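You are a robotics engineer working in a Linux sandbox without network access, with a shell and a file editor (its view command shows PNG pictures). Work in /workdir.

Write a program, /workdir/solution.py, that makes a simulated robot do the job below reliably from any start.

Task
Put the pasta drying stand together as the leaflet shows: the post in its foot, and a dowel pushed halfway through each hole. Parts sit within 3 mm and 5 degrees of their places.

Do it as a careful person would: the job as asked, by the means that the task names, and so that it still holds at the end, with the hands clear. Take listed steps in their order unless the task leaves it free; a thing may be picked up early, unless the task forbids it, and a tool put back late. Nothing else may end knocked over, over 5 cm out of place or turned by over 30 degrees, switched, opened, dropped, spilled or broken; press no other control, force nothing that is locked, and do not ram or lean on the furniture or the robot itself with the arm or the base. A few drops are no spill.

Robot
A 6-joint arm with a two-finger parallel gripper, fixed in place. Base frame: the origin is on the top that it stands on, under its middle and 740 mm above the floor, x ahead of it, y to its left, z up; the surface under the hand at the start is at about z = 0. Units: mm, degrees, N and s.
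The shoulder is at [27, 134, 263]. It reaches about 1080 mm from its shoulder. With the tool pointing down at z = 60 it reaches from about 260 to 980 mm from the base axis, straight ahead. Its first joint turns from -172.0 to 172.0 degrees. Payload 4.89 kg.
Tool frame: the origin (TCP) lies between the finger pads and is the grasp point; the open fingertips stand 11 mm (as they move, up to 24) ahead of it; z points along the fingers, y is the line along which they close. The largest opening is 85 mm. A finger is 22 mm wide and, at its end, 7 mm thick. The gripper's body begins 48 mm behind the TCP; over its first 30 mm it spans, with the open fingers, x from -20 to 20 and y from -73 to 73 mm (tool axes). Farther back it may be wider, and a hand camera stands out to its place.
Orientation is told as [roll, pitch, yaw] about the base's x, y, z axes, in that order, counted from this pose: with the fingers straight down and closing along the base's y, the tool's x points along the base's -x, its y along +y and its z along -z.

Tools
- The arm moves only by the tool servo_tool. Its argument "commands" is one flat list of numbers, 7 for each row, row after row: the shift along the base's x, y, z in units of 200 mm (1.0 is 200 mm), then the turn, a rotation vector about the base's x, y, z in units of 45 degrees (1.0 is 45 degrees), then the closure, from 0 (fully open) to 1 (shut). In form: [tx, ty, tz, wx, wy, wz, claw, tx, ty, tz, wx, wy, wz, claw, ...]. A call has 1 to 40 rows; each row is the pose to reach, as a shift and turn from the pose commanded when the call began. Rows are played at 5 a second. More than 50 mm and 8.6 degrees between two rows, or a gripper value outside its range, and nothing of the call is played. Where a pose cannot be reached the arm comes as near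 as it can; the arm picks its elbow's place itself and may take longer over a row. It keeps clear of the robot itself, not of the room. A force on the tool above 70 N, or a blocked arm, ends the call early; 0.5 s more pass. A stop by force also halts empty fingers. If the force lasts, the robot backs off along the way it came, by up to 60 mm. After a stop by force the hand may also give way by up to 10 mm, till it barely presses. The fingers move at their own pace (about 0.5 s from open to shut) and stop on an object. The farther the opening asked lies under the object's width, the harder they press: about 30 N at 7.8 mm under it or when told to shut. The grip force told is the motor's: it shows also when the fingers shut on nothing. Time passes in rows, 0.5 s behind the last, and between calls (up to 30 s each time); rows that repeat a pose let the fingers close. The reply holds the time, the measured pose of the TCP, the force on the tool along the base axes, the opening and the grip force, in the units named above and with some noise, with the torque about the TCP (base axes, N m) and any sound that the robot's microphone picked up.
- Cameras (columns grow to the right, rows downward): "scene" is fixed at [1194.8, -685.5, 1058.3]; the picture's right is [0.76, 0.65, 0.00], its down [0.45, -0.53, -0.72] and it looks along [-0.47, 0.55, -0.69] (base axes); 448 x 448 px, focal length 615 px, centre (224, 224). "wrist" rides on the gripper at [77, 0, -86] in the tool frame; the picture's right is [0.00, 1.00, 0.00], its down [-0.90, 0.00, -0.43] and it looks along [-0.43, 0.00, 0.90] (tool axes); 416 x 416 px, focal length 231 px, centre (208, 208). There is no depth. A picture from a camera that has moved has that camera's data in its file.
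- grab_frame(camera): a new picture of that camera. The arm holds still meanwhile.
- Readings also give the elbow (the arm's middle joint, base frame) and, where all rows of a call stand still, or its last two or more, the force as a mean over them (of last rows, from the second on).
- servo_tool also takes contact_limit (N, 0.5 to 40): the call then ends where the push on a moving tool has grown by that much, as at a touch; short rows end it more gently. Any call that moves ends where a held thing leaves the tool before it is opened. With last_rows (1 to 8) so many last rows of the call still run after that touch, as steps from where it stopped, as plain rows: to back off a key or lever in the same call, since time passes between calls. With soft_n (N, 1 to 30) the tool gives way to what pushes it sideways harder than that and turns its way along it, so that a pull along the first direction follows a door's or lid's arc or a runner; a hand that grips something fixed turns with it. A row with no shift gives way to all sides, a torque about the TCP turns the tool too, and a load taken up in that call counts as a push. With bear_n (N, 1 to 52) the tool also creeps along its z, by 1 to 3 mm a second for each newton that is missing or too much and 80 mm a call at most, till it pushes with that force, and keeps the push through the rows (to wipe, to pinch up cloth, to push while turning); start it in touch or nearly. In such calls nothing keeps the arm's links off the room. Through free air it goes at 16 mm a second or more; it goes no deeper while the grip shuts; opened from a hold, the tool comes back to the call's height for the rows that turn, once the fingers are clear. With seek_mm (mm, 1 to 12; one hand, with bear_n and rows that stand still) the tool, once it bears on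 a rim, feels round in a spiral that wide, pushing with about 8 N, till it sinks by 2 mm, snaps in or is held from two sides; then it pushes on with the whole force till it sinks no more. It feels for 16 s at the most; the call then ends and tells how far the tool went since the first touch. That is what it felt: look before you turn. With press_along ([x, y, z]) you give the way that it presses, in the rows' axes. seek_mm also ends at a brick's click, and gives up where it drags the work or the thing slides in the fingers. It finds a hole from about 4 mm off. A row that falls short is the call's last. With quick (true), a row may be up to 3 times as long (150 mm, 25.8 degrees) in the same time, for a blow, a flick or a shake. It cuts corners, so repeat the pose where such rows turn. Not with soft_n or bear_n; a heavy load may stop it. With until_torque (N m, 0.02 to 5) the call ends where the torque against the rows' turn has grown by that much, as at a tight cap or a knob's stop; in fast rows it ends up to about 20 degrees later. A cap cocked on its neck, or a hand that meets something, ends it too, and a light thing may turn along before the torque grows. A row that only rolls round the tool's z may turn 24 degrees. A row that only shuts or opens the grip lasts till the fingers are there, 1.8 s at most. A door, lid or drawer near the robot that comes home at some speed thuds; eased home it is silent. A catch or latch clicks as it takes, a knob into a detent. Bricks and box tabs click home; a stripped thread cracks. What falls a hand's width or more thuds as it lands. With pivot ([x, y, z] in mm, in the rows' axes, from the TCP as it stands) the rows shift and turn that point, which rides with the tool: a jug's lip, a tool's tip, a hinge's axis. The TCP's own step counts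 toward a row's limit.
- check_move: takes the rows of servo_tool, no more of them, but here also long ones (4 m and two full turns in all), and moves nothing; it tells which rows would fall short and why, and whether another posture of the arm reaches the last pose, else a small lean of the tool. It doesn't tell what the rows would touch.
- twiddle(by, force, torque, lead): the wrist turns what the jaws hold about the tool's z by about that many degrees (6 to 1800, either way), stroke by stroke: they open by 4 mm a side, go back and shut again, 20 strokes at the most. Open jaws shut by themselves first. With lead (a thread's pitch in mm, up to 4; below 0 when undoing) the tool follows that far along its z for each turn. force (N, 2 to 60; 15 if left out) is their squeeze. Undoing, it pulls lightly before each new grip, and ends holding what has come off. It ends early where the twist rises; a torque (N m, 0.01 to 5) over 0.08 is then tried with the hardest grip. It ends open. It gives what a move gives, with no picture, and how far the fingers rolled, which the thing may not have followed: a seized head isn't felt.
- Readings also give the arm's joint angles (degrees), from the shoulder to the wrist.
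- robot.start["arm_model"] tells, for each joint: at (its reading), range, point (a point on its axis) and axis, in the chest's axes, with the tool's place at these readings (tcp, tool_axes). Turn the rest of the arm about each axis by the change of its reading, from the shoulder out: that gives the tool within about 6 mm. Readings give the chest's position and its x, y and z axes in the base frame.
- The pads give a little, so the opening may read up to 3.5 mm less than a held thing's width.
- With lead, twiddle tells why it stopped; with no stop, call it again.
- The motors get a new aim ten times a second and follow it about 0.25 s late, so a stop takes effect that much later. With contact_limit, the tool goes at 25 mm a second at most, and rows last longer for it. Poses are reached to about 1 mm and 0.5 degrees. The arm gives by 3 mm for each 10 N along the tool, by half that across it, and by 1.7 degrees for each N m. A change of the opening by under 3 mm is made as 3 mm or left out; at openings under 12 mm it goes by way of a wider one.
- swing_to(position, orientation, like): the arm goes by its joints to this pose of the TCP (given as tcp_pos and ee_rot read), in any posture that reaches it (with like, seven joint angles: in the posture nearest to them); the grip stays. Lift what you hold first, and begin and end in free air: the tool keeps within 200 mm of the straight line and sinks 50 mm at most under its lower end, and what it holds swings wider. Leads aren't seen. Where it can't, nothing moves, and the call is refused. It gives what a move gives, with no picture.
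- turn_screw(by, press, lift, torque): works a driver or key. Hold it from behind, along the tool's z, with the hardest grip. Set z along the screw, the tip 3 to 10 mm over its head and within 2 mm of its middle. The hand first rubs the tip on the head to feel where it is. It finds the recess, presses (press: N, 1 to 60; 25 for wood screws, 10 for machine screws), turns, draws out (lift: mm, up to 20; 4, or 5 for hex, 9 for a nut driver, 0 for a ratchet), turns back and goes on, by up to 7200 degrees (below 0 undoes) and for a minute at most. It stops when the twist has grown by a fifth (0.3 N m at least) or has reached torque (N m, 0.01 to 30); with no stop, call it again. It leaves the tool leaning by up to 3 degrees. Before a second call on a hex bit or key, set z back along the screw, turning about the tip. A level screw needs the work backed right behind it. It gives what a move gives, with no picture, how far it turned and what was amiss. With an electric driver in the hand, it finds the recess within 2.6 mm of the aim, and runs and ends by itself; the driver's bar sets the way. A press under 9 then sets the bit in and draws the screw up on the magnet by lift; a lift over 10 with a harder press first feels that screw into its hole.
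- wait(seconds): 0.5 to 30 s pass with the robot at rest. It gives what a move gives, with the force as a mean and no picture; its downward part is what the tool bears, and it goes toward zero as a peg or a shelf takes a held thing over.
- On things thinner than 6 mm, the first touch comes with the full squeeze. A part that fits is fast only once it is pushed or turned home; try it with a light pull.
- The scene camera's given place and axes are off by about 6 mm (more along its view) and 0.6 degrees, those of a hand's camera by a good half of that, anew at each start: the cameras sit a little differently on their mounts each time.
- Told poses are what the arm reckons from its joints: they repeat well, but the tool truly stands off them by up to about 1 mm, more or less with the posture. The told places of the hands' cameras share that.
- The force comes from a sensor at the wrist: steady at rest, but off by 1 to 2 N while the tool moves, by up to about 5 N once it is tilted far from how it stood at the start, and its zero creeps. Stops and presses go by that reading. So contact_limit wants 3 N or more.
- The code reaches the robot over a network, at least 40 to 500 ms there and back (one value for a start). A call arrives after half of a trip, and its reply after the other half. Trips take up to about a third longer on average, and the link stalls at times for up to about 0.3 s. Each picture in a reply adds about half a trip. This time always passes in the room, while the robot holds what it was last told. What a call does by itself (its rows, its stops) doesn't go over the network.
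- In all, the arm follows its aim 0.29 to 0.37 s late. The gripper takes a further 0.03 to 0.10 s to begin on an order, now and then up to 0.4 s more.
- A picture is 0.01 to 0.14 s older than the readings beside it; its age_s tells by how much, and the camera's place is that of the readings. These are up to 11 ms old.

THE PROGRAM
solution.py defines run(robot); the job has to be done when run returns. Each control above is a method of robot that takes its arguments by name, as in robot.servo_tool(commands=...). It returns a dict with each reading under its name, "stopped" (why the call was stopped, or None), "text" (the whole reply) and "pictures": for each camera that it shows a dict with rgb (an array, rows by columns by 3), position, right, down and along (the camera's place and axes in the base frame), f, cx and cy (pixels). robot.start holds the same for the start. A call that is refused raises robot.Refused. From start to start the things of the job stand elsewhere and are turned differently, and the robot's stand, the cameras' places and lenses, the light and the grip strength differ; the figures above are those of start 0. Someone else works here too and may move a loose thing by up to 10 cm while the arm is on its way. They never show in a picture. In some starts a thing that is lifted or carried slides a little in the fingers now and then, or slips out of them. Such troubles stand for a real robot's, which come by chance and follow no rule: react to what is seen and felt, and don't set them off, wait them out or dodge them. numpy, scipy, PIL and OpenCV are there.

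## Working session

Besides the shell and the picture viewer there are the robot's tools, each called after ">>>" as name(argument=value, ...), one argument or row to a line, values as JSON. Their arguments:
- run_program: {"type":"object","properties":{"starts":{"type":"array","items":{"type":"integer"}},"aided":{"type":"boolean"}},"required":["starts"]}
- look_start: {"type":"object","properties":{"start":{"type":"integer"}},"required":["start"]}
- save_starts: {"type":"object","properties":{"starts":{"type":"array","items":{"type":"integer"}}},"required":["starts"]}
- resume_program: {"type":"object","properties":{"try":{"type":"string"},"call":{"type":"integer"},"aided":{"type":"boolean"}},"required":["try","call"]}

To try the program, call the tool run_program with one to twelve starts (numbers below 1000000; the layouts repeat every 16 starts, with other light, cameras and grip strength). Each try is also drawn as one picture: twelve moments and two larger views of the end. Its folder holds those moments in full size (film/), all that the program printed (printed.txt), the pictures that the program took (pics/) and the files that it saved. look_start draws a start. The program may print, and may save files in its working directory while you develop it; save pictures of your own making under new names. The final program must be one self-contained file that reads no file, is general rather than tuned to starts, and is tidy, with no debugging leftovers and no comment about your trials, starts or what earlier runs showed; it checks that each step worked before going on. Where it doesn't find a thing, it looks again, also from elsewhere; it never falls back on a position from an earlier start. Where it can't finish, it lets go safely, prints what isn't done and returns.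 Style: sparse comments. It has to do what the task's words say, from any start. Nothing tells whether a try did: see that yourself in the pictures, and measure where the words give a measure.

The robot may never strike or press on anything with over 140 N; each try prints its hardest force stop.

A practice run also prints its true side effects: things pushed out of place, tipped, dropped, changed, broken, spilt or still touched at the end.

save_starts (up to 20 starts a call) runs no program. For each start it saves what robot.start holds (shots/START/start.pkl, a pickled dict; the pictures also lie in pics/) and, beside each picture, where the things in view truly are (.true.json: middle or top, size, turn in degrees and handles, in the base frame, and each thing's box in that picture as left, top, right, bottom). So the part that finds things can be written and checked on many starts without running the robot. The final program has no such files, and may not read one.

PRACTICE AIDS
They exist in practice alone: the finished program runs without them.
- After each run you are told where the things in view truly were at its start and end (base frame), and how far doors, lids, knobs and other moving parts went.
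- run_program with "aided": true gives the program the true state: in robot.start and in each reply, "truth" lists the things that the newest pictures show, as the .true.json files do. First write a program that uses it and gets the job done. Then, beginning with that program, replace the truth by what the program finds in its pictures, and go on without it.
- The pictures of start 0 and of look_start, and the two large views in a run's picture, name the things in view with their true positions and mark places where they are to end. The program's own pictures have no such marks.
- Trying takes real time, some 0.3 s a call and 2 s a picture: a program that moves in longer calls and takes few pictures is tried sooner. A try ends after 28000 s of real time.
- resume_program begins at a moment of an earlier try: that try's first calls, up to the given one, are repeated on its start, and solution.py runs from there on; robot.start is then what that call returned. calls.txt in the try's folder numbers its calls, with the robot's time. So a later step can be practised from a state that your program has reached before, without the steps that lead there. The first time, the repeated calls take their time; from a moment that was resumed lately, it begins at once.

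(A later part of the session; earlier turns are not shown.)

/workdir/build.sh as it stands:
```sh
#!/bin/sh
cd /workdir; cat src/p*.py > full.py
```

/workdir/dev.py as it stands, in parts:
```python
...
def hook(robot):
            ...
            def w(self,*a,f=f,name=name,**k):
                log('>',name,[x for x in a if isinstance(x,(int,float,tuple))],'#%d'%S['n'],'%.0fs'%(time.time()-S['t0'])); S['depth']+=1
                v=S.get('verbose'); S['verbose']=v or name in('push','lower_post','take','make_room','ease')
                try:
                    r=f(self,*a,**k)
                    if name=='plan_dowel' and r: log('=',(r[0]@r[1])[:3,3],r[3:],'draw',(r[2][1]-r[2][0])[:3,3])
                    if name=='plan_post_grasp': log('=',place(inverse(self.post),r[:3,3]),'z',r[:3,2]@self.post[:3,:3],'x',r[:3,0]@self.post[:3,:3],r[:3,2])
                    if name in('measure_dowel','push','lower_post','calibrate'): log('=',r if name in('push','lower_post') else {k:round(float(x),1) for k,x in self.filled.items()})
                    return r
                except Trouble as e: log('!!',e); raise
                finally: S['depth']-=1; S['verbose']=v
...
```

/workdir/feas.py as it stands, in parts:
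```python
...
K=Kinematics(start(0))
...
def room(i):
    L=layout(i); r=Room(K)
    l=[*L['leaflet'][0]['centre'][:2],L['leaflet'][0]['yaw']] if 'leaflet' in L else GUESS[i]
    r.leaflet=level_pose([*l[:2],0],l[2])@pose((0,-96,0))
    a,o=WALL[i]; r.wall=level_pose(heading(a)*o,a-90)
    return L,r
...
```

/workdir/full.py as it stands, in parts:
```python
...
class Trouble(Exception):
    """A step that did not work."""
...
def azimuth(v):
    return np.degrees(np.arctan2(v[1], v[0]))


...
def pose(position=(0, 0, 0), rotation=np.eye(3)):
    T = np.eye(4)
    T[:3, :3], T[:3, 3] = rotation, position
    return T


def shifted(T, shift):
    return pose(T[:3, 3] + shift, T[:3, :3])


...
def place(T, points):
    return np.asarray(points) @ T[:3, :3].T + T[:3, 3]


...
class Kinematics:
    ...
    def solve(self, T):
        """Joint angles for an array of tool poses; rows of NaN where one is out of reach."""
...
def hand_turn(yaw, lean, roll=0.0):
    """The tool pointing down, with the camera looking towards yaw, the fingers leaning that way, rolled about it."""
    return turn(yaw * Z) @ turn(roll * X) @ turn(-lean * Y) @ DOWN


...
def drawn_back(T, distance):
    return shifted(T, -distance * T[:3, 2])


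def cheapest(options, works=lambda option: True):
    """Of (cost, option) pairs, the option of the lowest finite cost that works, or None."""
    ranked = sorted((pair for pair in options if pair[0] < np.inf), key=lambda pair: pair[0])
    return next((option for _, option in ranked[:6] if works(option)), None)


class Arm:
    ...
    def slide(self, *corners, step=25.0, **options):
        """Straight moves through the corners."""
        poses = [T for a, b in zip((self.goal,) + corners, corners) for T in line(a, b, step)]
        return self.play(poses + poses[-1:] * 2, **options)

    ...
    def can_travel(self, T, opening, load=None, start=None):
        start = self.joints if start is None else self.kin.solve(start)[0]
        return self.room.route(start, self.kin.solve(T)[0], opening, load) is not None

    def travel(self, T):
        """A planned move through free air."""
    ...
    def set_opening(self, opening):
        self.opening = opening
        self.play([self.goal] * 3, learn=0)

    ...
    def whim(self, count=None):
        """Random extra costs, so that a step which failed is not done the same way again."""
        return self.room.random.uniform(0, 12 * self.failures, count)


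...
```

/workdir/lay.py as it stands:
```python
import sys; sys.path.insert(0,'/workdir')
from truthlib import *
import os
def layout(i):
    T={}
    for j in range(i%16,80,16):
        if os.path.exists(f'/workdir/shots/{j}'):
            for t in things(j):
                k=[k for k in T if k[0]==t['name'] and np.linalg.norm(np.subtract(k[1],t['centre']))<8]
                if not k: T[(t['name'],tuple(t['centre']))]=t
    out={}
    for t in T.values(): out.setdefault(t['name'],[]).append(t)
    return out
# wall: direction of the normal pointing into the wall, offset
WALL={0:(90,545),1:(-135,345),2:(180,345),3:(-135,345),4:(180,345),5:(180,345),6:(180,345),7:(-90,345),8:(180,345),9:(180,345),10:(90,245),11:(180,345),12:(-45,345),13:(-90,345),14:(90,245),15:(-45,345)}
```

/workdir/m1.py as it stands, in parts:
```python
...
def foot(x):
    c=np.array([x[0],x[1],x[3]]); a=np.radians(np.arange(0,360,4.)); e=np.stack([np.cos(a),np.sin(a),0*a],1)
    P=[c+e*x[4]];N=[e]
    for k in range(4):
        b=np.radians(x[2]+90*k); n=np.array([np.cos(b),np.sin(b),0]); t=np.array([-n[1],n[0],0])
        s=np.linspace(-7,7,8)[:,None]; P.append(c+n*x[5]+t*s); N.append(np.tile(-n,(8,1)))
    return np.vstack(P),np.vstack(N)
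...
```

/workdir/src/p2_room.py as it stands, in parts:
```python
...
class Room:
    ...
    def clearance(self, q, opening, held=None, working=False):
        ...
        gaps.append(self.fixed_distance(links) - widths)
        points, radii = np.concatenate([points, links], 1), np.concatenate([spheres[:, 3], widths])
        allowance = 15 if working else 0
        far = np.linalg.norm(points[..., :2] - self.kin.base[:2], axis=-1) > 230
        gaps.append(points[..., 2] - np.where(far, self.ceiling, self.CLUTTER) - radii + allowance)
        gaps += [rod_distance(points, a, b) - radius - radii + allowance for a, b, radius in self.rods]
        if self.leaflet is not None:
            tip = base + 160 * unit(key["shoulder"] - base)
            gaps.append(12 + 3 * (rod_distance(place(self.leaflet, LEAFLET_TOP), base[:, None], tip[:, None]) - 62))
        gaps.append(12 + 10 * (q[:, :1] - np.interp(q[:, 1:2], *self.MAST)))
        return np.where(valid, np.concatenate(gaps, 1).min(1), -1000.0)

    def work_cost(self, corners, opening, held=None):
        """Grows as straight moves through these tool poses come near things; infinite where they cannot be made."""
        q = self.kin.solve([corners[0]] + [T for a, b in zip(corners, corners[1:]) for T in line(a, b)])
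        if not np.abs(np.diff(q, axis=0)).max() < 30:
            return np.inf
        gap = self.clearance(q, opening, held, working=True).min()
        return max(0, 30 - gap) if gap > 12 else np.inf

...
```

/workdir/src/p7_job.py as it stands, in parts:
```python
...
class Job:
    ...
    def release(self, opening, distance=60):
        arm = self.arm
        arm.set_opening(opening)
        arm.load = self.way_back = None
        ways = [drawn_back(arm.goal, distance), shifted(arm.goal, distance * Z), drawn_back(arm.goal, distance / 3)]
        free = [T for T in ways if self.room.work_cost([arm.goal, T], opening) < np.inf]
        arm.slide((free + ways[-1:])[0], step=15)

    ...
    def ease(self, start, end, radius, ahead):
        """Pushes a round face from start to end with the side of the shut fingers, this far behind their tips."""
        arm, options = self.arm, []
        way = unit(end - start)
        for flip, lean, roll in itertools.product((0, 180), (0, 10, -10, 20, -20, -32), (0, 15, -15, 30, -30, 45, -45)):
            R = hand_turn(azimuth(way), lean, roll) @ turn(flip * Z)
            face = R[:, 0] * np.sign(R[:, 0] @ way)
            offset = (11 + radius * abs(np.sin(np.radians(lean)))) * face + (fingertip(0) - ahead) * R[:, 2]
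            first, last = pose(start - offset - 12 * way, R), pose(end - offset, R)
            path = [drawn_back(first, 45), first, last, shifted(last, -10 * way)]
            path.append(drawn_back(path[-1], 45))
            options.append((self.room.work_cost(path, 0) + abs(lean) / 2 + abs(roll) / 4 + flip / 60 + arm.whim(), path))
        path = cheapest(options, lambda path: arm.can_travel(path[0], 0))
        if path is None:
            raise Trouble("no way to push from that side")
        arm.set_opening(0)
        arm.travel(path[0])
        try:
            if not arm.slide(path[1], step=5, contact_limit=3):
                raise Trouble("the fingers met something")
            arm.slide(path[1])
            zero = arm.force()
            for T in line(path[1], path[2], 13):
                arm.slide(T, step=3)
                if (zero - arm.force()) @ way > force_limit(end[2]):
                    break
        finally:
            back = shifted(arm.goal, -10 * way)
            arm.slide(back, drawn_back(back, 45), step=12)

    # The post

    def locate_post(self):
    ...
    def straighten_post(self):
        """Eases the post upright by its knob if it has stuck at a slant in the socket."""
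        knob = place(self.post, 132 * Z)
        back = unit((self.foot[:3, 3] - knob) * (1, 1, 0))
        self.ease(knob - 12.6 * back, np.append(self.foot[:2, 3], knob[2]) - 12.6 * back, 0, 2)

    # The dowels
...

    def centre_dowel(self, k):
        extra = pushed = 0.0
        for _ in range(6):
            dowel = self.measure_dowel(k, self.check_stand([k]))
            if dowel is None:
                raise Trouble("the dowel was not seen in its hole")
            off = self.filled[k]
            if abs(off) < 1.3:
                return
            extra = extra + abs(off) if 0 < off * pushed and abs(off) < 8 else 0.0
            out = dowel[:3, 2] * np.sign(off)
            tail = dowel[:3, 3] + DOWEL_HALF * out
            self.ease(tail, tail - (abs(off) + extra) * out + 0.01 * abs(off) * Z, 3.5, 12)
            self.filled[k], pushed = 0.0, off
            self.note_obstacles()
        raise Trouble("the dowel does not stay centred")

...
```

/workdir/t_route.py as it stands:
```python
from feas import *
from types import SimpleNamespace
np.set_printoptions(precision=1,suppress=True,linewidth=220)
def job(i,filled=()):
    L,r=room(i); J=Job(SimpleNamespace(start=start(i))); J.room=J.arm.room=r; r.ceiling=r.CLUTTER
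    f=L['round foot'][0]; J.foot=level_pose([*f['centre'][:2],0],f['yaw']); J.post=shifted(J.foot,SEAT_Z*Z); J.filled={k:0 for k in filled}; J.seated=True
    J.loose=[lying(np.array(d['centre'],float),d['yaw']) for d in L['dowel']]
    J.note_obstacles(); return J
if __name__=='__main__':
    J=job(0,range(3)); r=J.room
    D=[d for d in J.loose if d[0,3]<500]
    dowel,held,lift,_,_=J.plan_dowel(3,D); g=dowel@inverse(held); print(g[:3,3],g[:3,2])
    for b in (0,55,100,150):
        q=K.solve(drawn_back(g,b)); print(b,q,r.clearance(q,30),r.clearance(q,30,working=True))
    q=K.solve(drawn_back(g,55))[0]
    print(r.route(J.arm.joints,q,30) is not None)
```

```bash
cd /workdir && cat src/p5*.py; cat ov.py
```

```text
def lathe(*profile):
    """Points of a turned shape round the z axis, from (height, radius) pairs."""
    return np.vstack([heading(np.arange(0, 360, 7.5)) * radius + height * Z for height, radius in profile])


def hole_pose(k):
    """A hole's frame in the post's: origin on the post's axis, x along the hole."""
    return level_pose(HOLES[k][0] * Z, HOLES[k][1])


class Model:
    """A part as convex solids, whose joint outline is seen, and rims (points, facing) of holes and faces on it."""

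    def __init__(self, contrast, solids, rims=(), facing=0.55):
        self.contrast, self.solids, self.rims, self.facing = contrast, solids, rims, facing

    def outline(self, view, T):
        """Points of the part's edges in its own frame, and their normals in the picture, away from the wood."""
        eye = place(inverse(T), view.eye)
        rims = [rim for rim, facing in self.rims if unit(eye - rim.mean(0)) @ facing > self.facing]
        hulls, points, normals = [], [], []
        for i, shape in enumerate(self.solids + rims):
            solid = i < len(self.solids)
            uv = np.clip(view.pixels(place(T, shape)), -5000, 5000)
            order = cv2.convexHull(uv.astype(np.float32), returnPoints=False)[:, 0]
            hulls.append(uv[order].astype(np.float32))
            ring = np.append(order, order[0])
            sides = np.diff(uv[ring], axis=0)
            lengths = np.append(0, np.cumsum(np.linalg.norm(sides, axis=1) + 1e-6))
            at = np.linspace(0, lengths[-1], int(np.clip(lengths[-1] / (3 if solid else 2), 12, 400)), endpoint=False)
            normal = unit(sides[np.searchsorted(lengths, at, "right") - 1][:, ::-1] * (1, -1) + 1e-9)
            points.append(np.column_stack([np.interp(at, lengths, column) for column in shape[ring].T]))
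            normals.append(normal if solid else -normal)
        for i, j in itertools.permutations(range(len(self.solids)), 2):
            bare = [cv2.pointPolygonTest(hulls[j], tuple(uv), True) < -1.5 for uv in view.pixels(place(T, points[i]))]
            points[i], normals[i] = points[i][bare], normals[i][bare]
        return np.vstack(points), np.vstack(normals)

    def edges(self, view, T, reach):
        """Outline points in plain sight, the edge found near each, its normal and whether it is a clear one."""
        points, normals = self.outline(view, T)
        uv = view.pixels(place(T, points))
        steps = np.arange(-reach - 1.5, reach + 1.51, 0.5)
        across = uv[:, None] + normals[:, None] * steps[:, None]
        along = normals[:, None, ::-1] * (0.7, -0.7)
        profile, seen = view.sample(view.rgb, np.stack([across - along, across, across + along]))
        keep = seen.all((0, 2))
        profile = profile.mean(0)[keep]
        strength, steps = self.contrast(view, profile[:, :-4], profile[:, 4:]), steps[2:-2]
        best = np.argmax((strength * np.exp(-0.25 * (steps / reach) ** 2))[:, 1:-1], 1) + 1
        before, peak, after = (strength[np.arange(len(best)), best + i] for i in (-1, 0, 1))
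        offset = steps[best] + 0.25 * np.clip((before - after) / np.minimum(before - 2 * peak + after, -1e-6), -2, 2)
        return points[keep], uv[keep] + normals[keep] * offset[:, None], normals[keep], peak > 1


def paler(view, inside, outside):
    weights = np.float32([0.1, 0.35, 0.55])
    return (inside - outside) @ weights / (4 + 0.03 * np.mean(inside @ weights if inside.size else 0))


def unlike(view, inside, outside):
    return np.linalg.norm(inside - outside, axis=-1) / 14


def off_a_dowel(view, inside, outside):
    return np.maximum(paler(view, inside, outside), 0.6 * unlike(view, inside, outside))


def off_the_post(view, inside, outside):
    """A change of colour with the post's dark red on its inner side."""
    own, other = (ramp(redness(np.log(rgb + 10) - view.table), 0.08, 0.19) for rgb in (inside, outside))
    return unlike(view, inside, outside) * (0.15 + 0.85 * own) * (1.2 - 0.5 * other)


def square(half, height):
    return box_corners((-half, half), (-half, half), (height,))


def bore_rims():
    rim = lathe((14.6, 5.4))
    return [(place(T, rim), T[:3, 2]) for k in range(len(HOLES)) for side in (90, -90)
            for T in [hole_pose(k) @ pose(rotation=turn(side * Y))]]


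POST_TRUNK = lathe((SHOULDER, POST_R), (117.5, POST_R), (122, 7))
POST_KNOB = lathe((122, 7.3), (132, 12.6), (POST_HALF, 7))
POST_TENON = np.vstack([square(TENON, SHOULDER), square(TENON, 2 - POST_HALF), square(TENON - 2, -POST_HALF)])
BARE_POST = Model(off_the_post, [POST_TRUNK, POST_KNOB, POST_TENON])
POST = Model(off_the_post, BARE_POST.solids, bore_rims())
SEATED_POST = Model(off_the_post, [POST_TRUNK, POST_KNOB], POST.rims)
DISC = Model(paler, [lathe((FOOT_TOP - 1.5, FOOT_R))])
FOOT = Model(paler, DISC.solids, [(square(SOCKET + 0.5, FOOT_TOP - 1), Z)])
DOWEL_SHAPE = lathe((-DOWEL_HALF, 3.5), (1.5 - DOWEL_HALF, DOWEL_R), (DOWEL_HALF - 1.5, DOWEL_R), (DOWEL_HALF, 3.5))
DOWEL = Model(off_a_dowel, [DOWEL_SHAPE])
HELD_DOWEL = Model(unlike, [DOWEL_SHAPE], [(lathe((-DOWEL_HALF, 3.5)), -Z)], 0.2)
LEAFLET = Model(paler, [np.vstack([LEAFLET_TOP, LEAFLET_TOP * X])])


def misfits(view, T, found, camera=None):
    points, uv, normals, _ = found
    return np.sum((view.pixels(place(T, points), camera) - uv) * normals, 1)


def fit(model, views, T, frame, spread, reaches=(5, 3, 2)):
    """Moves pose T onto the edges in the views. spread: how far it may be off along and about the axes of frame.
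    Returns the pose and the share of the visible outline that lies on an edge, less if the part's ends do not."""
    spread, local = np.append(spread, 0.2), inverse(frame) @ T
    x = np.zeros(7)

    def moved(x):
        return frame @ nudge(x[:6] * spread[:6]) @ local

    for reach in reaches:
        found = [model.edges(view, moved(x), reach) for view in views]

        def errors(x):
            return np.concatenate([misfits(view, moved(x), f) + x[6] * spread[6] for view, f in zip(views, found)])

        good = np.concatenate([f[3] for f in found])
        if good.sum() < 10:
            return T, 0.0
        scale = 0.25 * reach

        def softened(x):
            e = errors(x)[good] / scale
            return np.append(np.sign(e) * np.sqrt(np.log1p(e * e)) * scale, 0.7 * x)

        x = least_squares(softened, x, diff_step=1e-3, max_nfev=12).x
    T, hit = moved(x), good & (np.abs(errors(x)) < 1)
    ends = np.abs(np.concatenate([
        np.sum(unit(view.pixels(place(T, points + Z)) - view.pixels(place(T, points)) + 1e-9) * normals, 1)
        for view, (points, _, normals, _) in zip(views, found)])) > 0.7
    return T, float(min(hit.mean(), 0.2 + hit[ends].sum() / max(ends.sum(), 1)))


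def fit_any(model, views, guesses, frame, spread, reaches, enough=0.8):
    """The best fit from these first guesses, or the first that is good enough."""
    best = (None, -1.0)
    for T in guesses:
        best = max(best, fit(model, views, T, frame, spread, reaches), key=lambda pair: pair[1])
        if best[1] > enough:
            break
    return best


def fit_resting(model, views, T, reaches, roll=0.0):
    """Fits a thing that lies or stands on something level."""
    if T[2, 2] > 0.9:
        return fit(model, views, T, T, (10, 10, 0.1, 0.02, 0.02, roll + 0.02), reaches)
    return fit(model, views, T, level_pose(T[:3, 3], azimuth(T[:3, 2])), (15, 10, 0.1, roll + 0.02, 0.02, 3), reaches)


def find_post(views, middle, half):
    """The loose post's pose, or None."""
    found = []
    for T in spot_post(views, middle, half):
        T, share = fit_resting(BARE_POST, views, T, (10, 5, 3))
        darkness, T = spot_holes(views, T)
        found.append((share + darkness / (8 * len(views)), T))
    T, share = fit_resting(POST, views, max(found, key=lambda pair: pair[0])[1], (4, 3, 2), roll=5)
    return T if share > 0.45 else None


def find_leaflet(views, middle):
    found = [fit(LEAFLET, views, T, T, (40, 15, 0.1, 0.1, 0.1, 4), (14, 7, 4, 2)) for T in spot_leaflet(views, middle, 800)]
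    T, share = max(found, key=lambda pair: pair[1])
    return T if share > 0.55 else None


def find_ends(views, T, span):
    """How far along its axis a dowel lies off pose T, and the share of its visible ends that show there."""
    shifts = np.arange(-span, span, 0.25)
    scores, visible = [], []
    for view, end in itertools.product(views, (DOWEL_HALF, -DOWEL_HALF)):
        eye, out = place(inverse(T), view.eye), np.sign(end) * Z
        near = unit(eye * (1, 1, 0))
        rim, side = end * Z + 3.3 * near * np.sign(1 - eye[2] / end), np.cross(Z, near)
        spots = rim + np.array([1.8 * out, -1.8 * out, -7 * out, 8 * side - 7 * out, -8 * side - 7 * out])
        points = spots[:, None] + shifts[:, None] * Z + np.multiply.outer([-1.5, 0, 1.5], side)[:, None, None]
        rgb, seen = view.sample(view.rgb, view.pixels(place(T, points)))
        outside, inside, body, left, right = rgb.mean(0)
        strength = np.minimum(off_a_dowel(view, inside, outside) - 0.5 * unlike(view, body, inside),
                              off_a_dowel(view, body, left) + off_a_dowel(view, body, right))
        visible.append(seen.all((0, 1)))
        scores.append(np.where(visible[-1], np.log1p(np.maximum(strength, 0)), 0.5))
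    best = np.argmax(np.sum(np.sqrt(scores), 0) - 0.2 * np.abs(shifts) / span)
    return shifts[best], np.sum(np.array(scores)[:, best] > 0.6) / max(2, np.array(visible)[:, best].sum())


def find_dowels(view, middle, half):
    """Poses of the dowels in a view, each taken to lie level on a rest or on the table."""
    found = []
    for T in spot_dowels([view], middle, half):
        fits = []
        for height, bonus in ((REST_Z, 0.2), (DOWEL_R, 0)):
            guess = pose(view.point_at(view.pixels(T[:3, 3]), height), T[:3, :3])
            guess = fit_resting(DOWEL, [view], guess, (6, 3))[0]
            shift, ends = find_ends([view], guess, 80)
            guess, share = fit_resting(DOWEL, [view], guess @ pose(shift * Z), (2, 2))
            fits.append((share + ends + bonus, share, guess))
        score, share, T = max(fits, key=lambda entry: entry[0])
        if score > 1.3 and share > 0.62 and all(np.linalg.norm((T - other)[:3, 3]) > 12 for other in found):
            found.append(T)
    return found


def fit_mount(views, mount, middle):
    """The hand camera's true place on the tool and the foot's pose, from several views of the foot."""
    spread = np.array([6, 6, 6, 1, 1, 1, 20, 20, 0.5, 0.1, 0.1, 10, 0.3])
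    x, foot = np.zeros(13), pose(middle)

    def poses(x):
        return mount @ nudge(x[:6] * spread[:6]), foot @ nudge(x[6:12] * spread[6:12])

    for reach in (12, 8, 5, 3, 2, 2):
        model = FOOT if reach < 5 else DISC
        for view in views:
            view.set_mount(poses(x)[0])
        if reach == 3:
            foot = spot_socket(views, poses(x)[1][:3, 3] * (1, 1, 0))
            x[6:12] = 0
        found = [model.edges(view, poses(x)[1], reach) for view in views]
        good = np.concatenate([f[3] for f in found])

        def errors(x):
            camera, T = poses(x)
            return np.concatenate([misfits(v, T, f, v.tool @ camera) for v, f in zip(views, found)]) + x[12] * spread[12]

        def softened(x):
            e = errors(x)[good] / (0.25 * reach)
            return np.append(np.sign(e) * np.sqrt(np.log1p(e * e)) * 0.25 * reach, 1.5 * x)

        x = least_squares(softened, x, diff_step=1e-3, max_nfev=15).x
    return (*poses(x), float(np.mean(good & (np.abs(errors(x)) < 1))))


import sys
from dbg import *
import full as F
def load(run):
    d=pickle.load(open(run+'/log.pkl','rb'))
    V={}
    for n,p,m,t,o in d['log']:
        V[n]=(p,m,t,o)
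    return d,V
def view(V,n,mount=None):
    p,m,t,o=V[n]; v=View(p,m if mount is None else mount,t,o); v.truth=p.get('truth'); return v
if __name__=='__main__':
    d,V=load(sys.argv[1]); ims=[]
    for a in sys.argv[2:]:
        n=int(a); v=view(V,n)
        items={}
        for f in d['fits']:
            if n in f[1] and not any(x.startswith('find_') for x in f[8]): items[f[0]]=(getattr(F,f[0]),f[6])
        ims.append(draw(v,list(items.values())))
    save(ims,min(2,len(ims)))
```

```bash
cd /workdir && ls runs | tail -8; ls runs/021*/; grep -n "^ *=\|^ *> \(insert\|centre\|fill\|seat\)" runs/021*/out.txt | cut -c1-160 | head -60; cat feas.py | head -40
```

```text
016_start50
016_start51
017_start50
018_start50
019_start50
020_start48
021_start48
022_start48
calls.txt
film
film.png
log.pkl
out.txt
pics
printed.txt
solution.py
9:    = {}
10:> seat_post [] #26 41s
15:      = [ 0.9  8.5 46. ] z [-0.1 -0.8 -0.6] x [ 0.1  0.6 -0.8] [-0.4  0.4 -0.8]
33:    = True
41:> fill_hole [0] #51 87s
42:  > insert_dowel [0] #51 87s
45:        = [853.   84.2  21. ] ((180, 0), 130) draw [0. 0. 2.]
48:        = [850.7  38.6  21. ] ((180, 0), 130) draw [0. 0. 2.]
80:      = 130.0
82:  > centre_dowel [0] #86 164s
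91:      = {0: 13.5}
96:      = 130.0
106:      = {0: -12.4}
111:      = 130.0
121:      = {0: -1.2}
126:      = 130.0
136:      = {0: 0.3}
137:> fill_hole [1] #126 229s
138:  > insert_dowel [1] #126 229s
141:        = [849.8  83.6  21. ] ((180, 0), 130) draw [0. 0. 2.]
144:        = [848.7  84.   21. ] ((180, 0), 130) draw [0. 0. 2.]
158:> fill_hole [1] #141 263s
159:  > insert_dowel [1] #141 263s
162:        = [849.6 -10.7  17. ] ((180, 0), 130) draw [0. 0. 2.]
165:        = [847.8  84.8  21. ] ((180, 0), 130) draw [0. 0. 2.]
179:> fill_hole [1] #156 297s
180:  > insert_dowel [1] #156 297s
183:        = [851.   -8.4  21. ] ((180, 12), 130) draw [0. 0. 2.]
186:        = [848.9  86.2  21. ] ((180, 24), 130) draw [0. 0. 2.]
212:      = 130.0
214:  > centre_dowel [1] #187 355s
223:      = {0: 0.3, 1: 0.8}
224:> fill_hole [2] #190 359s
225:  > insert_dowel [2] #190 359s
228:        = [852.7  -6.6  21. ] ((180, 0), 130) draw [0. 0. 2.]
231:        = [853.5  -6.6  21. ] ((180, 0), 130) draw [0. 0. 2.]
257:      = 130.0
259:  > centre_dowel [2] #220 418s
268:      = {0: 0.3, 1: 0.8, 2: 3.5}
273:      = 130.0
283:      = {0: 0.3, 1: 0.8, 2: -0.8}
284:> fill_hole [3] #235 443s
285:  > insert_dowel [3] #235 443s
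288:        = [343.   44.2  21. ] ((180, 0), 130) draw [0. 0. 2.]
291:        = [343.5  50.7  21. ] ((180, 0), 130) draw [0. 0. 2.]
296:> fill_hole [3] #241 455s
297:  > insert_dowel [3] #241 455s
300:        = [343.5  50.7  21. ] ((180, 0), 130) draw [0. 0. 2.]
303:        = [343.5  50.3  21. ] ((180, -12), 130) draw [0. 0. 2.]
from lay import *
from full import *
np.set_printoptions(precision=0,suppress=True,linewidth=220)
K=Kinematics(start(0))
GUESS={1:(309,-639,138),5:(-125,-767,69),6:(-245,-850,92),7:(820,-242,180),8:(-215,-640,90)}
def room(i):
    L=layout(i); r=Room(K)
    l=[*L['leaflet'][0]['centre'][:2],L['leaflet'][0]['yaw']] if 'leaflet' in L else GUESS[i]
    r.leaflet=level_pose([*l[:2],0],l[2])@pose((0,-96,0))
    a,o=WALL[i]; r.wall=level_pose(heading(a)*o,a-90)
    return L,r
def grip(point,az,lean,roll=0,ahead=15):
    R=turn(az*Z)@turn(roll*X)@turn(-lean*Y)@DOWN
    return pose(point-ahead*R[:,2],R)
def rodpose(c,az): return pose(c,turn(az*Z)@turn(90*Y))
if __name__=='__main__':
  for i in range(16):
    L,r=room(i); f=L['round foot'][0]; c=np.array([*f['centre'][:2],0.])
    print('L',i,'r',np.hypot(c[0]-60,c[1]).round())
    for lean,Lg,near in((25,178,48),(20,145,55),(12,105,70)):
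        r.rods=[(c,c+275*Z,17)]
        out=[]
        for k in range(6):
            res=[]
            for h in(127,247):
              best='  -  '
              for roll in (0,12,-12,24,-24):
                for az in (f['yaw']+30*k,f['yaw']+30*k+180):
                  u=heading(az)
                  T0=grip(c+h*Z-u*(Lg+70),az,lean,roll)
                  held=rod_spheres(inverse(T0)@rodpose(c+h*Z-u*200,az),130,5)
                  r0=r.work_clearance([T0,grip(c+h*Z-u*max(near,Lg-130),az,lean,roll)],10,held)
                  if r0>12 and best=='  -  ': best='%2d:%2d'%(abs(roll),r0)
              res.append(best)
            out.append('/'.join(res))
        r.rods=[]; o2=[]
        for d in L['dowel']:
            best='-'
            for roll in (0,8,-8,16,-16):
              for sg in(0,180):
```

```bash
cd /workdir && python - <<'EOF'
import re
p='src/p7_job.py'; s=open(p).read()
s=s.replace('''        """Pushes a round face from start to end with the side of the shut fingers, this far behind their tips."""
''','''        """Pushes a round face from start to end with the side of the shut fingers, this far behind their tips.
        False if the hand cannot get there."""
''')
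s=s.replace('''        if path is None:
            raise Trouble("no way to push from that side")
''','''        if path is None:
            return False
''')
s=s.replace('''            arm.slide(back, drawn_back(back, 45), step=12)

''','''            arm.slide(back, drawn_back(back, 45), step=12)
        return True

''')
s=s.replace('''        self.ease(knob - 12.6 * back, np.append(self.foot[:2, 3], knob[2]) - 12.6 * back, 0, 2)
''','''        if not self.ease(knob - 12.6 * back, np.append(self.foot[:2, 3], knob[2]) - 12.6 * back, 0, 2):
            raise Trouble("no way to straighten the post")
''')
s=s.replace('''    def centre_dowel(self, k):
''','''    def draw_out(self, middle, out, distance):
        """Takes a dowel in its hole by the end towards out, and draws it that way."""
        arm, options = self.arm, []
        play = (middle[2] - self.PIVOT_Z) * np.radians(self.PLAY)
        for along, lean, roll in itertools.product((112, 100), (10, 20, 0), (0, 12, -12, 24, -24)):
            R = hand_turn(azimuth(-out), lean, roll)
            grasp = pose(middle + along * out - 15 * R[:, 2], R)
            way = [drawn_back(grasp, 50), grasp, shifted(grasp, (distance + play) * out), shifted(grasp, distance * out)]
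            options.append((self.room.work_cost(way, 24) + abs(roll) / 2 + (112 - along) / 4 + arm.whim(), way))
        way = cheapest(options, lambda way: arm.can_travel(way[0], 24))
        if way is None:
            raise Trouble("no way to either end of the dowel")
        arm.set_opening(24)
        arm.travel(way[0])
        if not arm.slide(way[1], step=5, contact_limit=3):
            raise Trouble("the fingers met something")
        arm.set_opening(0)
        arm.slide(*way[2:], step=3)
        self.release(24, 50)

    def centre_dowel(self, k):
''')
s=s.replace('''            self.ease(tail, tail - (abs(off) + extra) * out + 0.01 * abs(off) * Z, 3.5, 12)
''','''            if not self.ease(tail, tail - (abs(off) + extra) * out + 0.01 * abs(off) * Z, 3.5, 12):
                self.draw_out(dowel[:3, 3], -out, abs(off) + extra)
''')
open(p,'w').write(s)
p='src/p2_room.py'; s=open(p).read()
s=s.replace("gaps.append(12 + 3 * (rod_distance","gaps.append(12 + 10 * (rod_distance")
open(p,'w').write(s)
p='dev.py'; s=open(p).read()
s=s.replace("'make_room','ease')","'make_room','ease','draw_out')")
open(p,'w').write(s)
EOF
./build.sh; (timeout 280 python sim.py 8 14 > s1.txt 2>&1 &  timeout 280 python sim.py 11 10 > s2.txt 2>&1; wait); cat s1.txt s2.txt
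```

```text
  dowels done 9s
L 8 (180, 0)/130 (180, 0)/130 (180, 0)/35 (180, 0)/35 (180, 0)/130 (180, 0)/130 rows 2935 20s
  dowels done 10s
L 11 (0, 0)/90 (0, 0)/90 (0, 0)/90 (0, 0)/130 (0, 0)/130 (0, -12)/130 rows 2883 19s
  dowels done 8s
L 10 (180, 0)/130 (180, 0)/130 (180, -12)/130 (180, 0)/130 (0, 0)/130 (0, 0)/130 rows 2644 21s
```

```bash
cd /workdir && cat > t_14.py <<'EOF'
from t_route import *
import time
for i in (14,10):
    J=job(i); r=J.room
    print(i,'leaflet',r.leaflet[:3,3],azimuth(r.leaflet[:3,0]),'corners',place(r.leaflet,LEAFLET_TOP),'foot',J.foot[:3,3],'start q',J.arm.joints, 'base',K.base)
    c=place(r.leaflet,LEAFLET_TOP)-K.base; print(np.linalg.norm(c[:,:2],axis=1),[azimuth(x) for x in c])
    for T in J.loose: print(T[:3,3], K.solve(pose(T[:3,3]+100*Z,DOWN))[0][0])
    for push in (0,40,48,60):
        L=shifted(r.leaflet,push*r.leaflet[:3,1]); c=place(L,LEAFLET_TOP)-K.base; print(push,np.linalg.norm(c[:,:2],axis=1))
EOF
python t_14.py; ls shots/14/pics shots/10/pics; ls runs | grep -E "start(14|46|10|42)$"
```

```text
14 leaflet [408.  -84.5   0. ] -6.000000000000001 corners [[215.4  92.6 265. ]
 [633.1  48.7 265. ]] foot [ 533. -296.    0.] start q [ -3.6  37.4  83.8 121.3  90.   -3.6] base [ 60.    0.  263.1]
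[180.9 575.2] [np.float64(30.792415953902907), np.float64(4.858961715572453)]
[ 271. -396.   21.] -79.33246575174246
[ 269. -349.   21.] -78.32463978628333
[ 267. -304.   21.] -77.1238293231723
[ 827. -277.   21.] -29.318293204349775
[ 825. -230.   21.] -26.39401758286969
[ 824. -185.   21.] -23.43059321921077
0 [180.9 575.2]
40 [207.4 584. ]
48 [213.2 586.1]
60 [222.1 589.4]
10 leaflet [367.   19.1   0. ] -3.0000000000000004 corners [[165.4 185.9 265. ]
 [584.9 163.9 265. ]] foot [ 537. -108.    0.] start q [  4.5  39.6  80.  119.7  89.9   4.5] base [ 60.    0.  263.1]
[213.7 549.9] [np.float64(60.442580538999856), np.float64(17.34515883025807)]
[ 312. -385.   21.] -73.73068135656106
[ 320. -339.   21.] -70.7997061882728
[ 328. -295.   21.] -67.39950615213566
[ 854. -313.   21.] -30.551281393552763
[ 861. -266.   21.] -27.50922890860737
[ 869. -222.   21.] -24.539749350267133
0 [213.7 549.9]
40 [250.1 565. ]
48 [257.6 568.3]
60 [268.7 573.5]
shots/10/pics:
000_scene.json
000_scene.png
000_scene.true.json
000_wrist.json
000_wrist.png
000_wrist.true.json

shots/14/pics:
000_scene.json
000_scene.png
000_scene.true.json
000_wrist.json
000_wrist.png
000_wrist.true.json
012_start14
015_start42
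016_start46
```

View /workdir/shots/14/pics/000_scene.png

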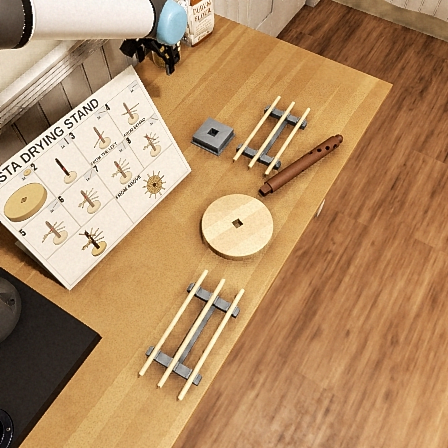

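>>> run_program(
  starts=[62,58,65,66],
  aided=true,
)

```text
start 62: the simulator could not run this start; take another

start 58: the program ran to its end; ended at 434 s after 180 calls; force stops 0; side effects: pasta dowel5 is still touched; picture: runs/023_start58/film.png
truly, at the start (base frame, mm): round foot middle [537.0, -108.0, 14.0], turned -83.0 degrees; drilled post middle [686.0, -30.0, 17.0], turned 165.0 degrees; dowel middle [312.0, -385.0, 21.0], turned -10.0 degrees; dowel middle [320.0, -339.0, 21.0], turned -10.0 degrees; dowel middle [328.0, -295.0, 21.0], turned -10.0 degrees; dowel middle [854.0, -313.0, 21.0], turned -9.0 degrees; dowel middle [861.0, -266.0, 21.0], turned -9.0 degrees; dowel middle [869.0, -222.0, 21.0], turned -9.0 degrees; orzo jar middle [930.0, 195.0, 63.0], turned 10.0 degrees; post block middle [740.0, -95.0, 13.0], turned 0.0 degrees; durum flour bag middle [1070.0, 185.0, 90.0], turned -8.0 degrees; leaflet middle [372.0, 115.0, 133.0], turned -3.0 degrees
truly, at the end (base frame, mm): round foot middle [537.0, -108.0, 14.0], turned -83.0 degrees; drilled post middle [537.0, -108.0, 148.0], turned -173.0 degrees; dowel middle [312.0, -385.0, 21.0], turned -10.0 degrees; dowel middle [320.0, -339.0, 21.0], turned -10.0 degrees; dowel middle [328.0, -295.0, 21.0], turned -10.0 degrees; dowel middle [854.0, -312.0, 21.0], turned -9.0 degrees; dowel middle [862.0, -267.0, 21.0], turned -9.0 degrees; dowel middle [660.0, -176.0, 336.0], turned -86.0 degrees; post block middle [740.0, -95.0, 13.0], turned 0.0 degrees; dowel rest middle [861.0, -267.0, 11.0], turned -9.0 degrees
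looking round: the leaflet or the post was not found
dowel 1: the dowel did not go into the hole
dowel 1: the dowel did not go into the hole
dowel 1: the dowel did not go into the hole
ABORTED
real time 381 s, cpu 25 s

start 65: the program ran to its end; ended at 921 s after 418 calls; force stops 0; side effects: none; picture: runs/023_start65/film.png
truly, at the start (base frame, mm): round foot middle [393.0, -391.0, 14.0], turned -126.0 degrees; drilled post middle [525.0, -237.0, 143.0], turned 35.0 degrees; dowel middle [712.0, -489.0, 21.0], turned 136.0 degrees; dowel middle [680.0, -524.0, 21.0], turned 136.0 degrees; dowel middle [649.0, -556.0, 21.0], turned 136.0 degrees; dowel middle [430.0, -54.0, 21.0], turned 114.0 degrees; dowel middle [387.0, -73.0, 21.0], turned 114.0 degrees; dowel middle [346.0, -91.0, 21.0], turned 114.0 degrees; post block middle [251.0, -258.0, 13.0], turned 135.0 degrees; leaflet middle [309.0, -639.0, 133.0], turned 138.0 degrees; dowel rest middle [387.0, -73.0, 11.0], turned 114.0 degrees; orzo jar middle [-88.0, -329.0, 63.0], turned 145.0 degrees
truly, at the end (base frame, mm): round foot middle [343.0, -376.0, 14.0], turned -126.0 degrees; drilled post middle [343.0, -376.0, 148.0], turned 143.0 degrees; dowel middle [344.0, -370.0, 224.0], turned 83.0 degrees; dowel middle [344.0, -375.0, 176.0], turned 23.0 degrees; dowel middle [339.0, -373.0, 128.0], turned -37.0 degrees; dowel middle [336.0, -359.0, 247.0], turned -67.0 degrees; dowel middle [343.0, -377.0, 200.0], turned -128.0 degrees; dowel middle [340.0, -375.0, 152.0], turned 173.0 degrees
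dowel 1: the dowel does not stay centred
dowel 3: the post is not seated in the foot
dowel 5: the dowel was not seen in its hole
dowel 6: the foot was not found
ABORTED
real time 837 s, cpu 35 s

start 66: the program ran to its end; ended at 62 s after 37 calls; force stops 0; side effects: none; picture: runs/023_start66/film.png
truly, at the start (base frame, mm): round foot middle [112.0, -574.0, 14.0], turned 78.0 degrees; drilled post middle [-103.0, -414.0, 17.0], turned 5.0 degrees; dowel middle [263.0, -832.0, 21.0], turned 102.0 degrees; dowel middle [216.0, -841.0, 21.0], turned 102.0 degrees; dowel middle [173.0, -850.0, 21.0], turned 102.0 degrees; dowel middle [230.0, -307.0, 21.0], turned 102.0 degrees; dowel middle [184.0, -317.0, 21.0], turned 102.0 degrees; dowel middle [140.0, -326.0, 21.0], turned 102.0 degrees; dowel rest middle [184.0, -317.0, 11.0], turned 102.0 degrees; post block middle [-5.0, -360.0, 13.0], turned 90.0 degrees; dowel rest middle [217.0, -841.0, 11.0], turned 102.0 degrees
truly, at the end (base frame, mm): round foot middle [112.0, -574.0, 14.0], turned 78.0 degrees; drilled post middle [-103.0, -414.0, 17.0], turned 5.0 degrees; dowel middle [263.0, -832.0, 21.0], turned 102.0 degrees; dowel middle [216.0, -841.0, 21.0], turned 102.0 degrees; dowel middle [173.0, -850.0, 21.0], turned 102.0 degrees; dowel middle [230.0, -307.0, 21.0], turned 102.0 degrees; dowel middle [184.0, -317.0, 21.0], turned 102.0 degrees; dowel middle [140.0, -326.0, 21.0], turned 102.0 degrees; post block middle [-5.0, -360.0, 13.0], turned 90.0 degrees; dowel rest middle [184.0, -317.0, 11.0], turned 102.0 degrees; leaflet middle [-171.0, -810.0, 133.0], turned 82.0 degrees; orzo jar middle [-295.0, -170.0, 63.0], turned 100.0 degrees; dowel rest middle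 [217.0, -841.0, 11.0], turned 102.0 degrees
post: no way to take the post
post: no way to take the post
post: no way to take the post
post: no way to take the post
ABORTED
real time 51 s, cpu 11 s
```

```bash
cd /workdir; cut -c1-200 runs/023_start58/out.txt | head -90
```

```text
> survey [] #0 0s
  > rise [] #1 1s
  find_leaflet [5] none
  > look_round [] #5 7s
  find_leaflet [5, 8, 10, 12, 14] none
  find_post [5, 8, 10, 12, 14] [686.4 -29.2  17. ]ERR [ 0.4  0.8 -0. ] yaw
  !! the leaflet or the post was not found
> let_go [] #14 25s
> survey [] #14 25s
  > rise [] #15 27s
  find_leaflet [19] [387.4  23.5   0. ]
  > look_round [] #19 36s
  find_leaflet [19, 22, 24, 26, 28] [386.6  23.2   0. ]
  find_post [19, 22, 24, 26, 28] [687.4 -28.9  17. ]ERR [ 1.4  1.1 -0. ] yaw
  > make_room [] #28 50s
  > calibrate [] #28 50s
    = {}
> seat_post [] #40 67s
  > take_post [] #40 67s
    > locate_post [] #40 67s
      find_post [43] [685.7 -30.1  17. ]ERR [-0.3 -0.1  0. ] yaw
    > plan_post_grasp [] #43 71s
      = [ 1.   8.  21.7] z [-0.1 -1.  -0.2] x [ 0.   0.2 -1. ] [-0.1 -0.2 -1. ]
    fit POST [46] share 0.95 moved [ 1.4  0.1 -0. ] [-0.6  0.  -0.1] ERR [-0.   1.2  0. ] yaw 164.9/74.9 true 165.0 tilt 90.0 true 90
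    fit POST [43, 46] share 0.85 moved [ 0.1  1.  -0.7] [ 0.3 -0.   0.4] ERR [-0.2  0.5  1. ] yaw 164.9/74.9 true 165.0 tilt 90.3 true 90
    > take [34.0] #46 75s
      #47 [693.1  -1.6  59.9] F [-0.6  0.  -0.6] w 46.0
      #48 [691.7  -7.8  25.8] F [-0.4 -0.7 -0.5] w 46.0
      #49 [691.5  -8.7  25.9] F [-1.3  0.1  0.1] w 33.6
      #50 [691.8  -8.4  86. ] F [-0.9 -0.2 -2.2] w 33.6
  > look_at_held_post [] #52 85s
    fit POST [52] share 0.78 moved [ 0.2 -1.8  2.7] [-0.6  0.  -0.2] ERR [ 1.5  3.9 -2.2] yaw 148.5/60.0 true 148.0 tilt 102.5 true 103
  fit FOOT [52] share 0.93 moved [-1.   0.7 -0. ] [-0. -0. -0.] ERR [-1.3  0.1 -0.4] yaw 6.9/64.7 true -83.0 tilt 0.0 true 0
  > look_at_held_post [] #54 94s
    fit POST [54] share 0.66 moved [0.6 0.7 1.5] [-0.7  0.1  0. ] ERR [-0.8 -1.   3.4] yaw -173.3/-76.5 true -173.0 tilt 0.7 true 1
  > lower_post [] #54 94s
    #55 [ 537.  -116.6  203.2] F [-1.1  0.3 -2. ] w 33.6
    #56 [ 537.1 -116.4  199.5] F [-1.  -0.1 -1.6] w 33.6
    #57 STOP stopped in row 14: the force on the tool changed by as much as was asked; the commanded pose now lies on the row's line, as far along as the tool got ['tcp_pos: [536.6, -116.6, 170.7]', '
    = True
  > release [52] #57 101s
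  > check_stand [(0, 3)] #59 104s
    fit DISC [62] share 0.88 moved [ 0.6 -0.6  0. ] [ 0. -0.  0.] ERR [ 0.5 -1.  -0.4] yaw 6.9/59.1 true -83.0 tilt 0.0 true 0
    fit DISC [64] share 0.94 moved [ 0.5 -0.1  0. ] [0. 0. 0.] ERR [ 0.2 -0.5 -0.4] yaw 6.9/58.8 true -83.0 tilt 0.0 true 0
    fit SEATED_POST [62, 64] share 0.82 moved [ 0.2  0.3 -0. ] [-0.1 -0.   0.1] ERR [-0.1  0.1 -0.5] yaw -173.0/97.4 true -173.0 tilt 0.1 true 0
> fill_hole [0] #64 110s
  > insert_dowel [0] #64 110s
    > take_dowel [0] #64 110s
      > locate_dowel [0] #64 110s
        > plan_dowel [0] #65 111s
          = [ 870.  -219.9   21. ] ((0, 0), 130) draw [0. 0. 2.]
        find_dowels [67] [ 869.4 -222.8   21. ]ERR [ 0.4 -0.8  0. ] yaw | [ 852.1 -315.2   21. ]ERR [-1.9 -2.2 -0. ] yaw | [ 860.7 -267.3   21. ]ERR [-0.3 -1.3 -0. ] yaw
        > plan_dowel [0] #67 115s
          = [ 869.4 -222.8   21. ] ((0, 0), 130) draw [0. 0. 2.]
      fit HELD_DOWEL [70] share 0.84 moved [1.6 0.9 0. ] [-0.   0.  -0.1] ERR [ 2.1 -0.2  0. ] yaw -9.7/-9.5 true -9.0 tilt 90.0 true 8
      > take [10.0] #70 120s
        #71 [ 802.9 -210.8   66.4] F [-1.9 -0.2 -0.4] w 30.4
        #72 [ 816.9 -213.7   34.3] F [-1.7  0.2 -0.3] w 30.4
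        #73 [ 816.9 -213.7   35.1] F [-1.6 -0.  -0.7] w 9.6
        #74 [ 817.7 -213.3  109.9] F [-1.9 -0.1 -0.9] w 9.6
    > aim [0, 0, 0] #74 126s
      fit HELD_DOWEL [77] share 0.96 moved [-1.6  0.6 -2.4] [-0.  -0.6 -0. ] ERR [ 1.1 -0.2  2.2] yaw 18.5/-173.0 true -173.0 tilt 91.4 true 8
      fit SEATED_POST [77] share 0.00 moved [ 0.  0. -0.] [0. 0. 0.] ERR [-0.1  0.1 -0.5] yaw -173.0/97.4 true -173.0 tilt 0.1 true 0
    > check_stand [] #77 136s
      fit DISC [80] share 0.91 moved [-0.3  0.5  0. ] [-0. -0. -0.] ERR [-0.6  0.  -0.4] yaw 6.9/61.1 true -83.0 tilt 0.0 true 0
      fit SEATED_POST [80] share 0.86 moved [-0.1  0.1 -0.1] [ 0.1 -0.3 -0.2] ERR [-1.1 -0.5 -0.6] yaw -173.2/-165.9 true -173.0 tilt 0.3 true 0
    > aim [0, 0, 0] #80 143s
      fit HELD_DOWEL [82] share 0.97 moved [-0.4  0.  -0.2] [-0. -0. -0.] ERR [ 0.2 -0.   1.9] yaw 4.3/-173.0 true -173.0 tilt 92.0 true 9
      fit SEATED_POST [82] share 0.00 moved [ 0. -0.  0.] [0. 0. 0.] ERR [-1.1 -0.5 -0.6] yaw -173.2/-165.9 true -173.0 tilt 0.3 true 0
    > check_stand [] #82 148s
      fit DISC [85] share 0.90 moved [-0.8  0.3  0. ] [-0. -0. -0.] ERR [-1.  -0.2 -0.4] yaw 6.9/61.6 true -83.0 tilt 0.0 true 0
      fit SEATED_POST [85] share 0.86 moved [-0.2  0.1 -0.1] [ 0.1 -0.4 -0.2] ERR [-1.3 -0.6 -0.6] yaw -173.5/-164.0 true -173.0 tilt 0.4 true 0
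    > aim [0, 0, 0] #85 155s
      fit HELD_DOWEL [87] share 0.97 moved [-0.2  0.  -0.1] [-0.   0.1 -0. ] ERR [ 0.7 -1.   2.1] yaw 1.8/-173.5 true -174.0 tilt 92.3 true 9
      fit SEATED_POST [87] share 0.00 moved [0. 0. 0.] [0. 0. 0.] ERR [-1.3 -0.6 -0.6] yaw -173.5/-164.0 true -173.0 tilt 0.4 true 0
    > check_stand [] #87 160s
      fit DISC [90] share 0.89 moved [-0.5  0.1  0. ] [-0. -0. -0.] ERR [-0.7 -0.4 -0.4] yaw 6.9/61.5 true -83.0 tilt 0.0 true 0
      fit SEATED_POST [90] share 0.80 moved [-0.2 -0.  -0. ] [ 0.  -0.5 -0.2] ERR [-1.6 -0.6 -0.5] yaw -173.7/-175.1 true -173.0 tilt 0.5 true 0
    > aim [0, 0, 0] #90 168s
      fit HELD_DOWEL [92] share 0.97 moved [ 0.1 -0.   0.1] [-0. -0. -0.] ERR [ 0.3 -0.4  1.9] yaw 11.2/-173.9 true -174.0 tilt 92.0 true 8
      fit SEATED_POST [92] share 0.00 moved [0. 0. 0.] [0. 0. 0.] ERR [-1.6 -0.6 -0.5] yaw -173.7/-175.1 true -173.0 tilt 0.5 true 0
    > check_stand [] #92 174s
      fit DISC [95] share 0.90 moved [-0.8 -0.   0. ] [-0. -0. -0.] ERR [-1.  -0.6 -0.4] yaw 6.9/60.9 true -83.0 tilt 0.0 true 0
      fit SEATED_POST [95] share 0.86 moved [-0.2  0.1 -0.1] [ 0.1 -0.4 -0.2] ERR [-1.3 -0.7 -0.6] yaw -173.9/-161.5 true -173.0 tilt 0.4 true 0
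    > aim [0, 0, 0] #95 181s
      fit HELD_DOWEL [97] share 0.97 moved [-0.1  0.  -0.1] [ 0.  0. -0.] ERR [ 0.3 -0.6  1.8] yaw 8.5/-173.9 true -174.0 tilt 92.2 true 8
      fit SEATED_POST [97] share 0.00 moved [0. 0. 0.] [0. 0. 0.] ERR [-1.3 -0.7 -0.6] yaw -173.9/-161.5 true -173.0 tilt 0.4 true 0
    > check_stand [] #97 187s
      fit DISC [100] share 0.90 moved [-0.6  0.1  0. ] [-0. -0.  0.] ERR [-0.9 -0.5 -0.4] yaw 6.9/61.0 true -83.0 tilt 0.0 true 0
      fit SEATED_POST [100] share 0.73 moved [-0.2  0.  -0.1] [ 0.1 -0.4 -0.2] ERR [-1.4 -0.7 -0.6] yaw -174.1/-167.1 true -173.0 tilt 0.4 true 0
```

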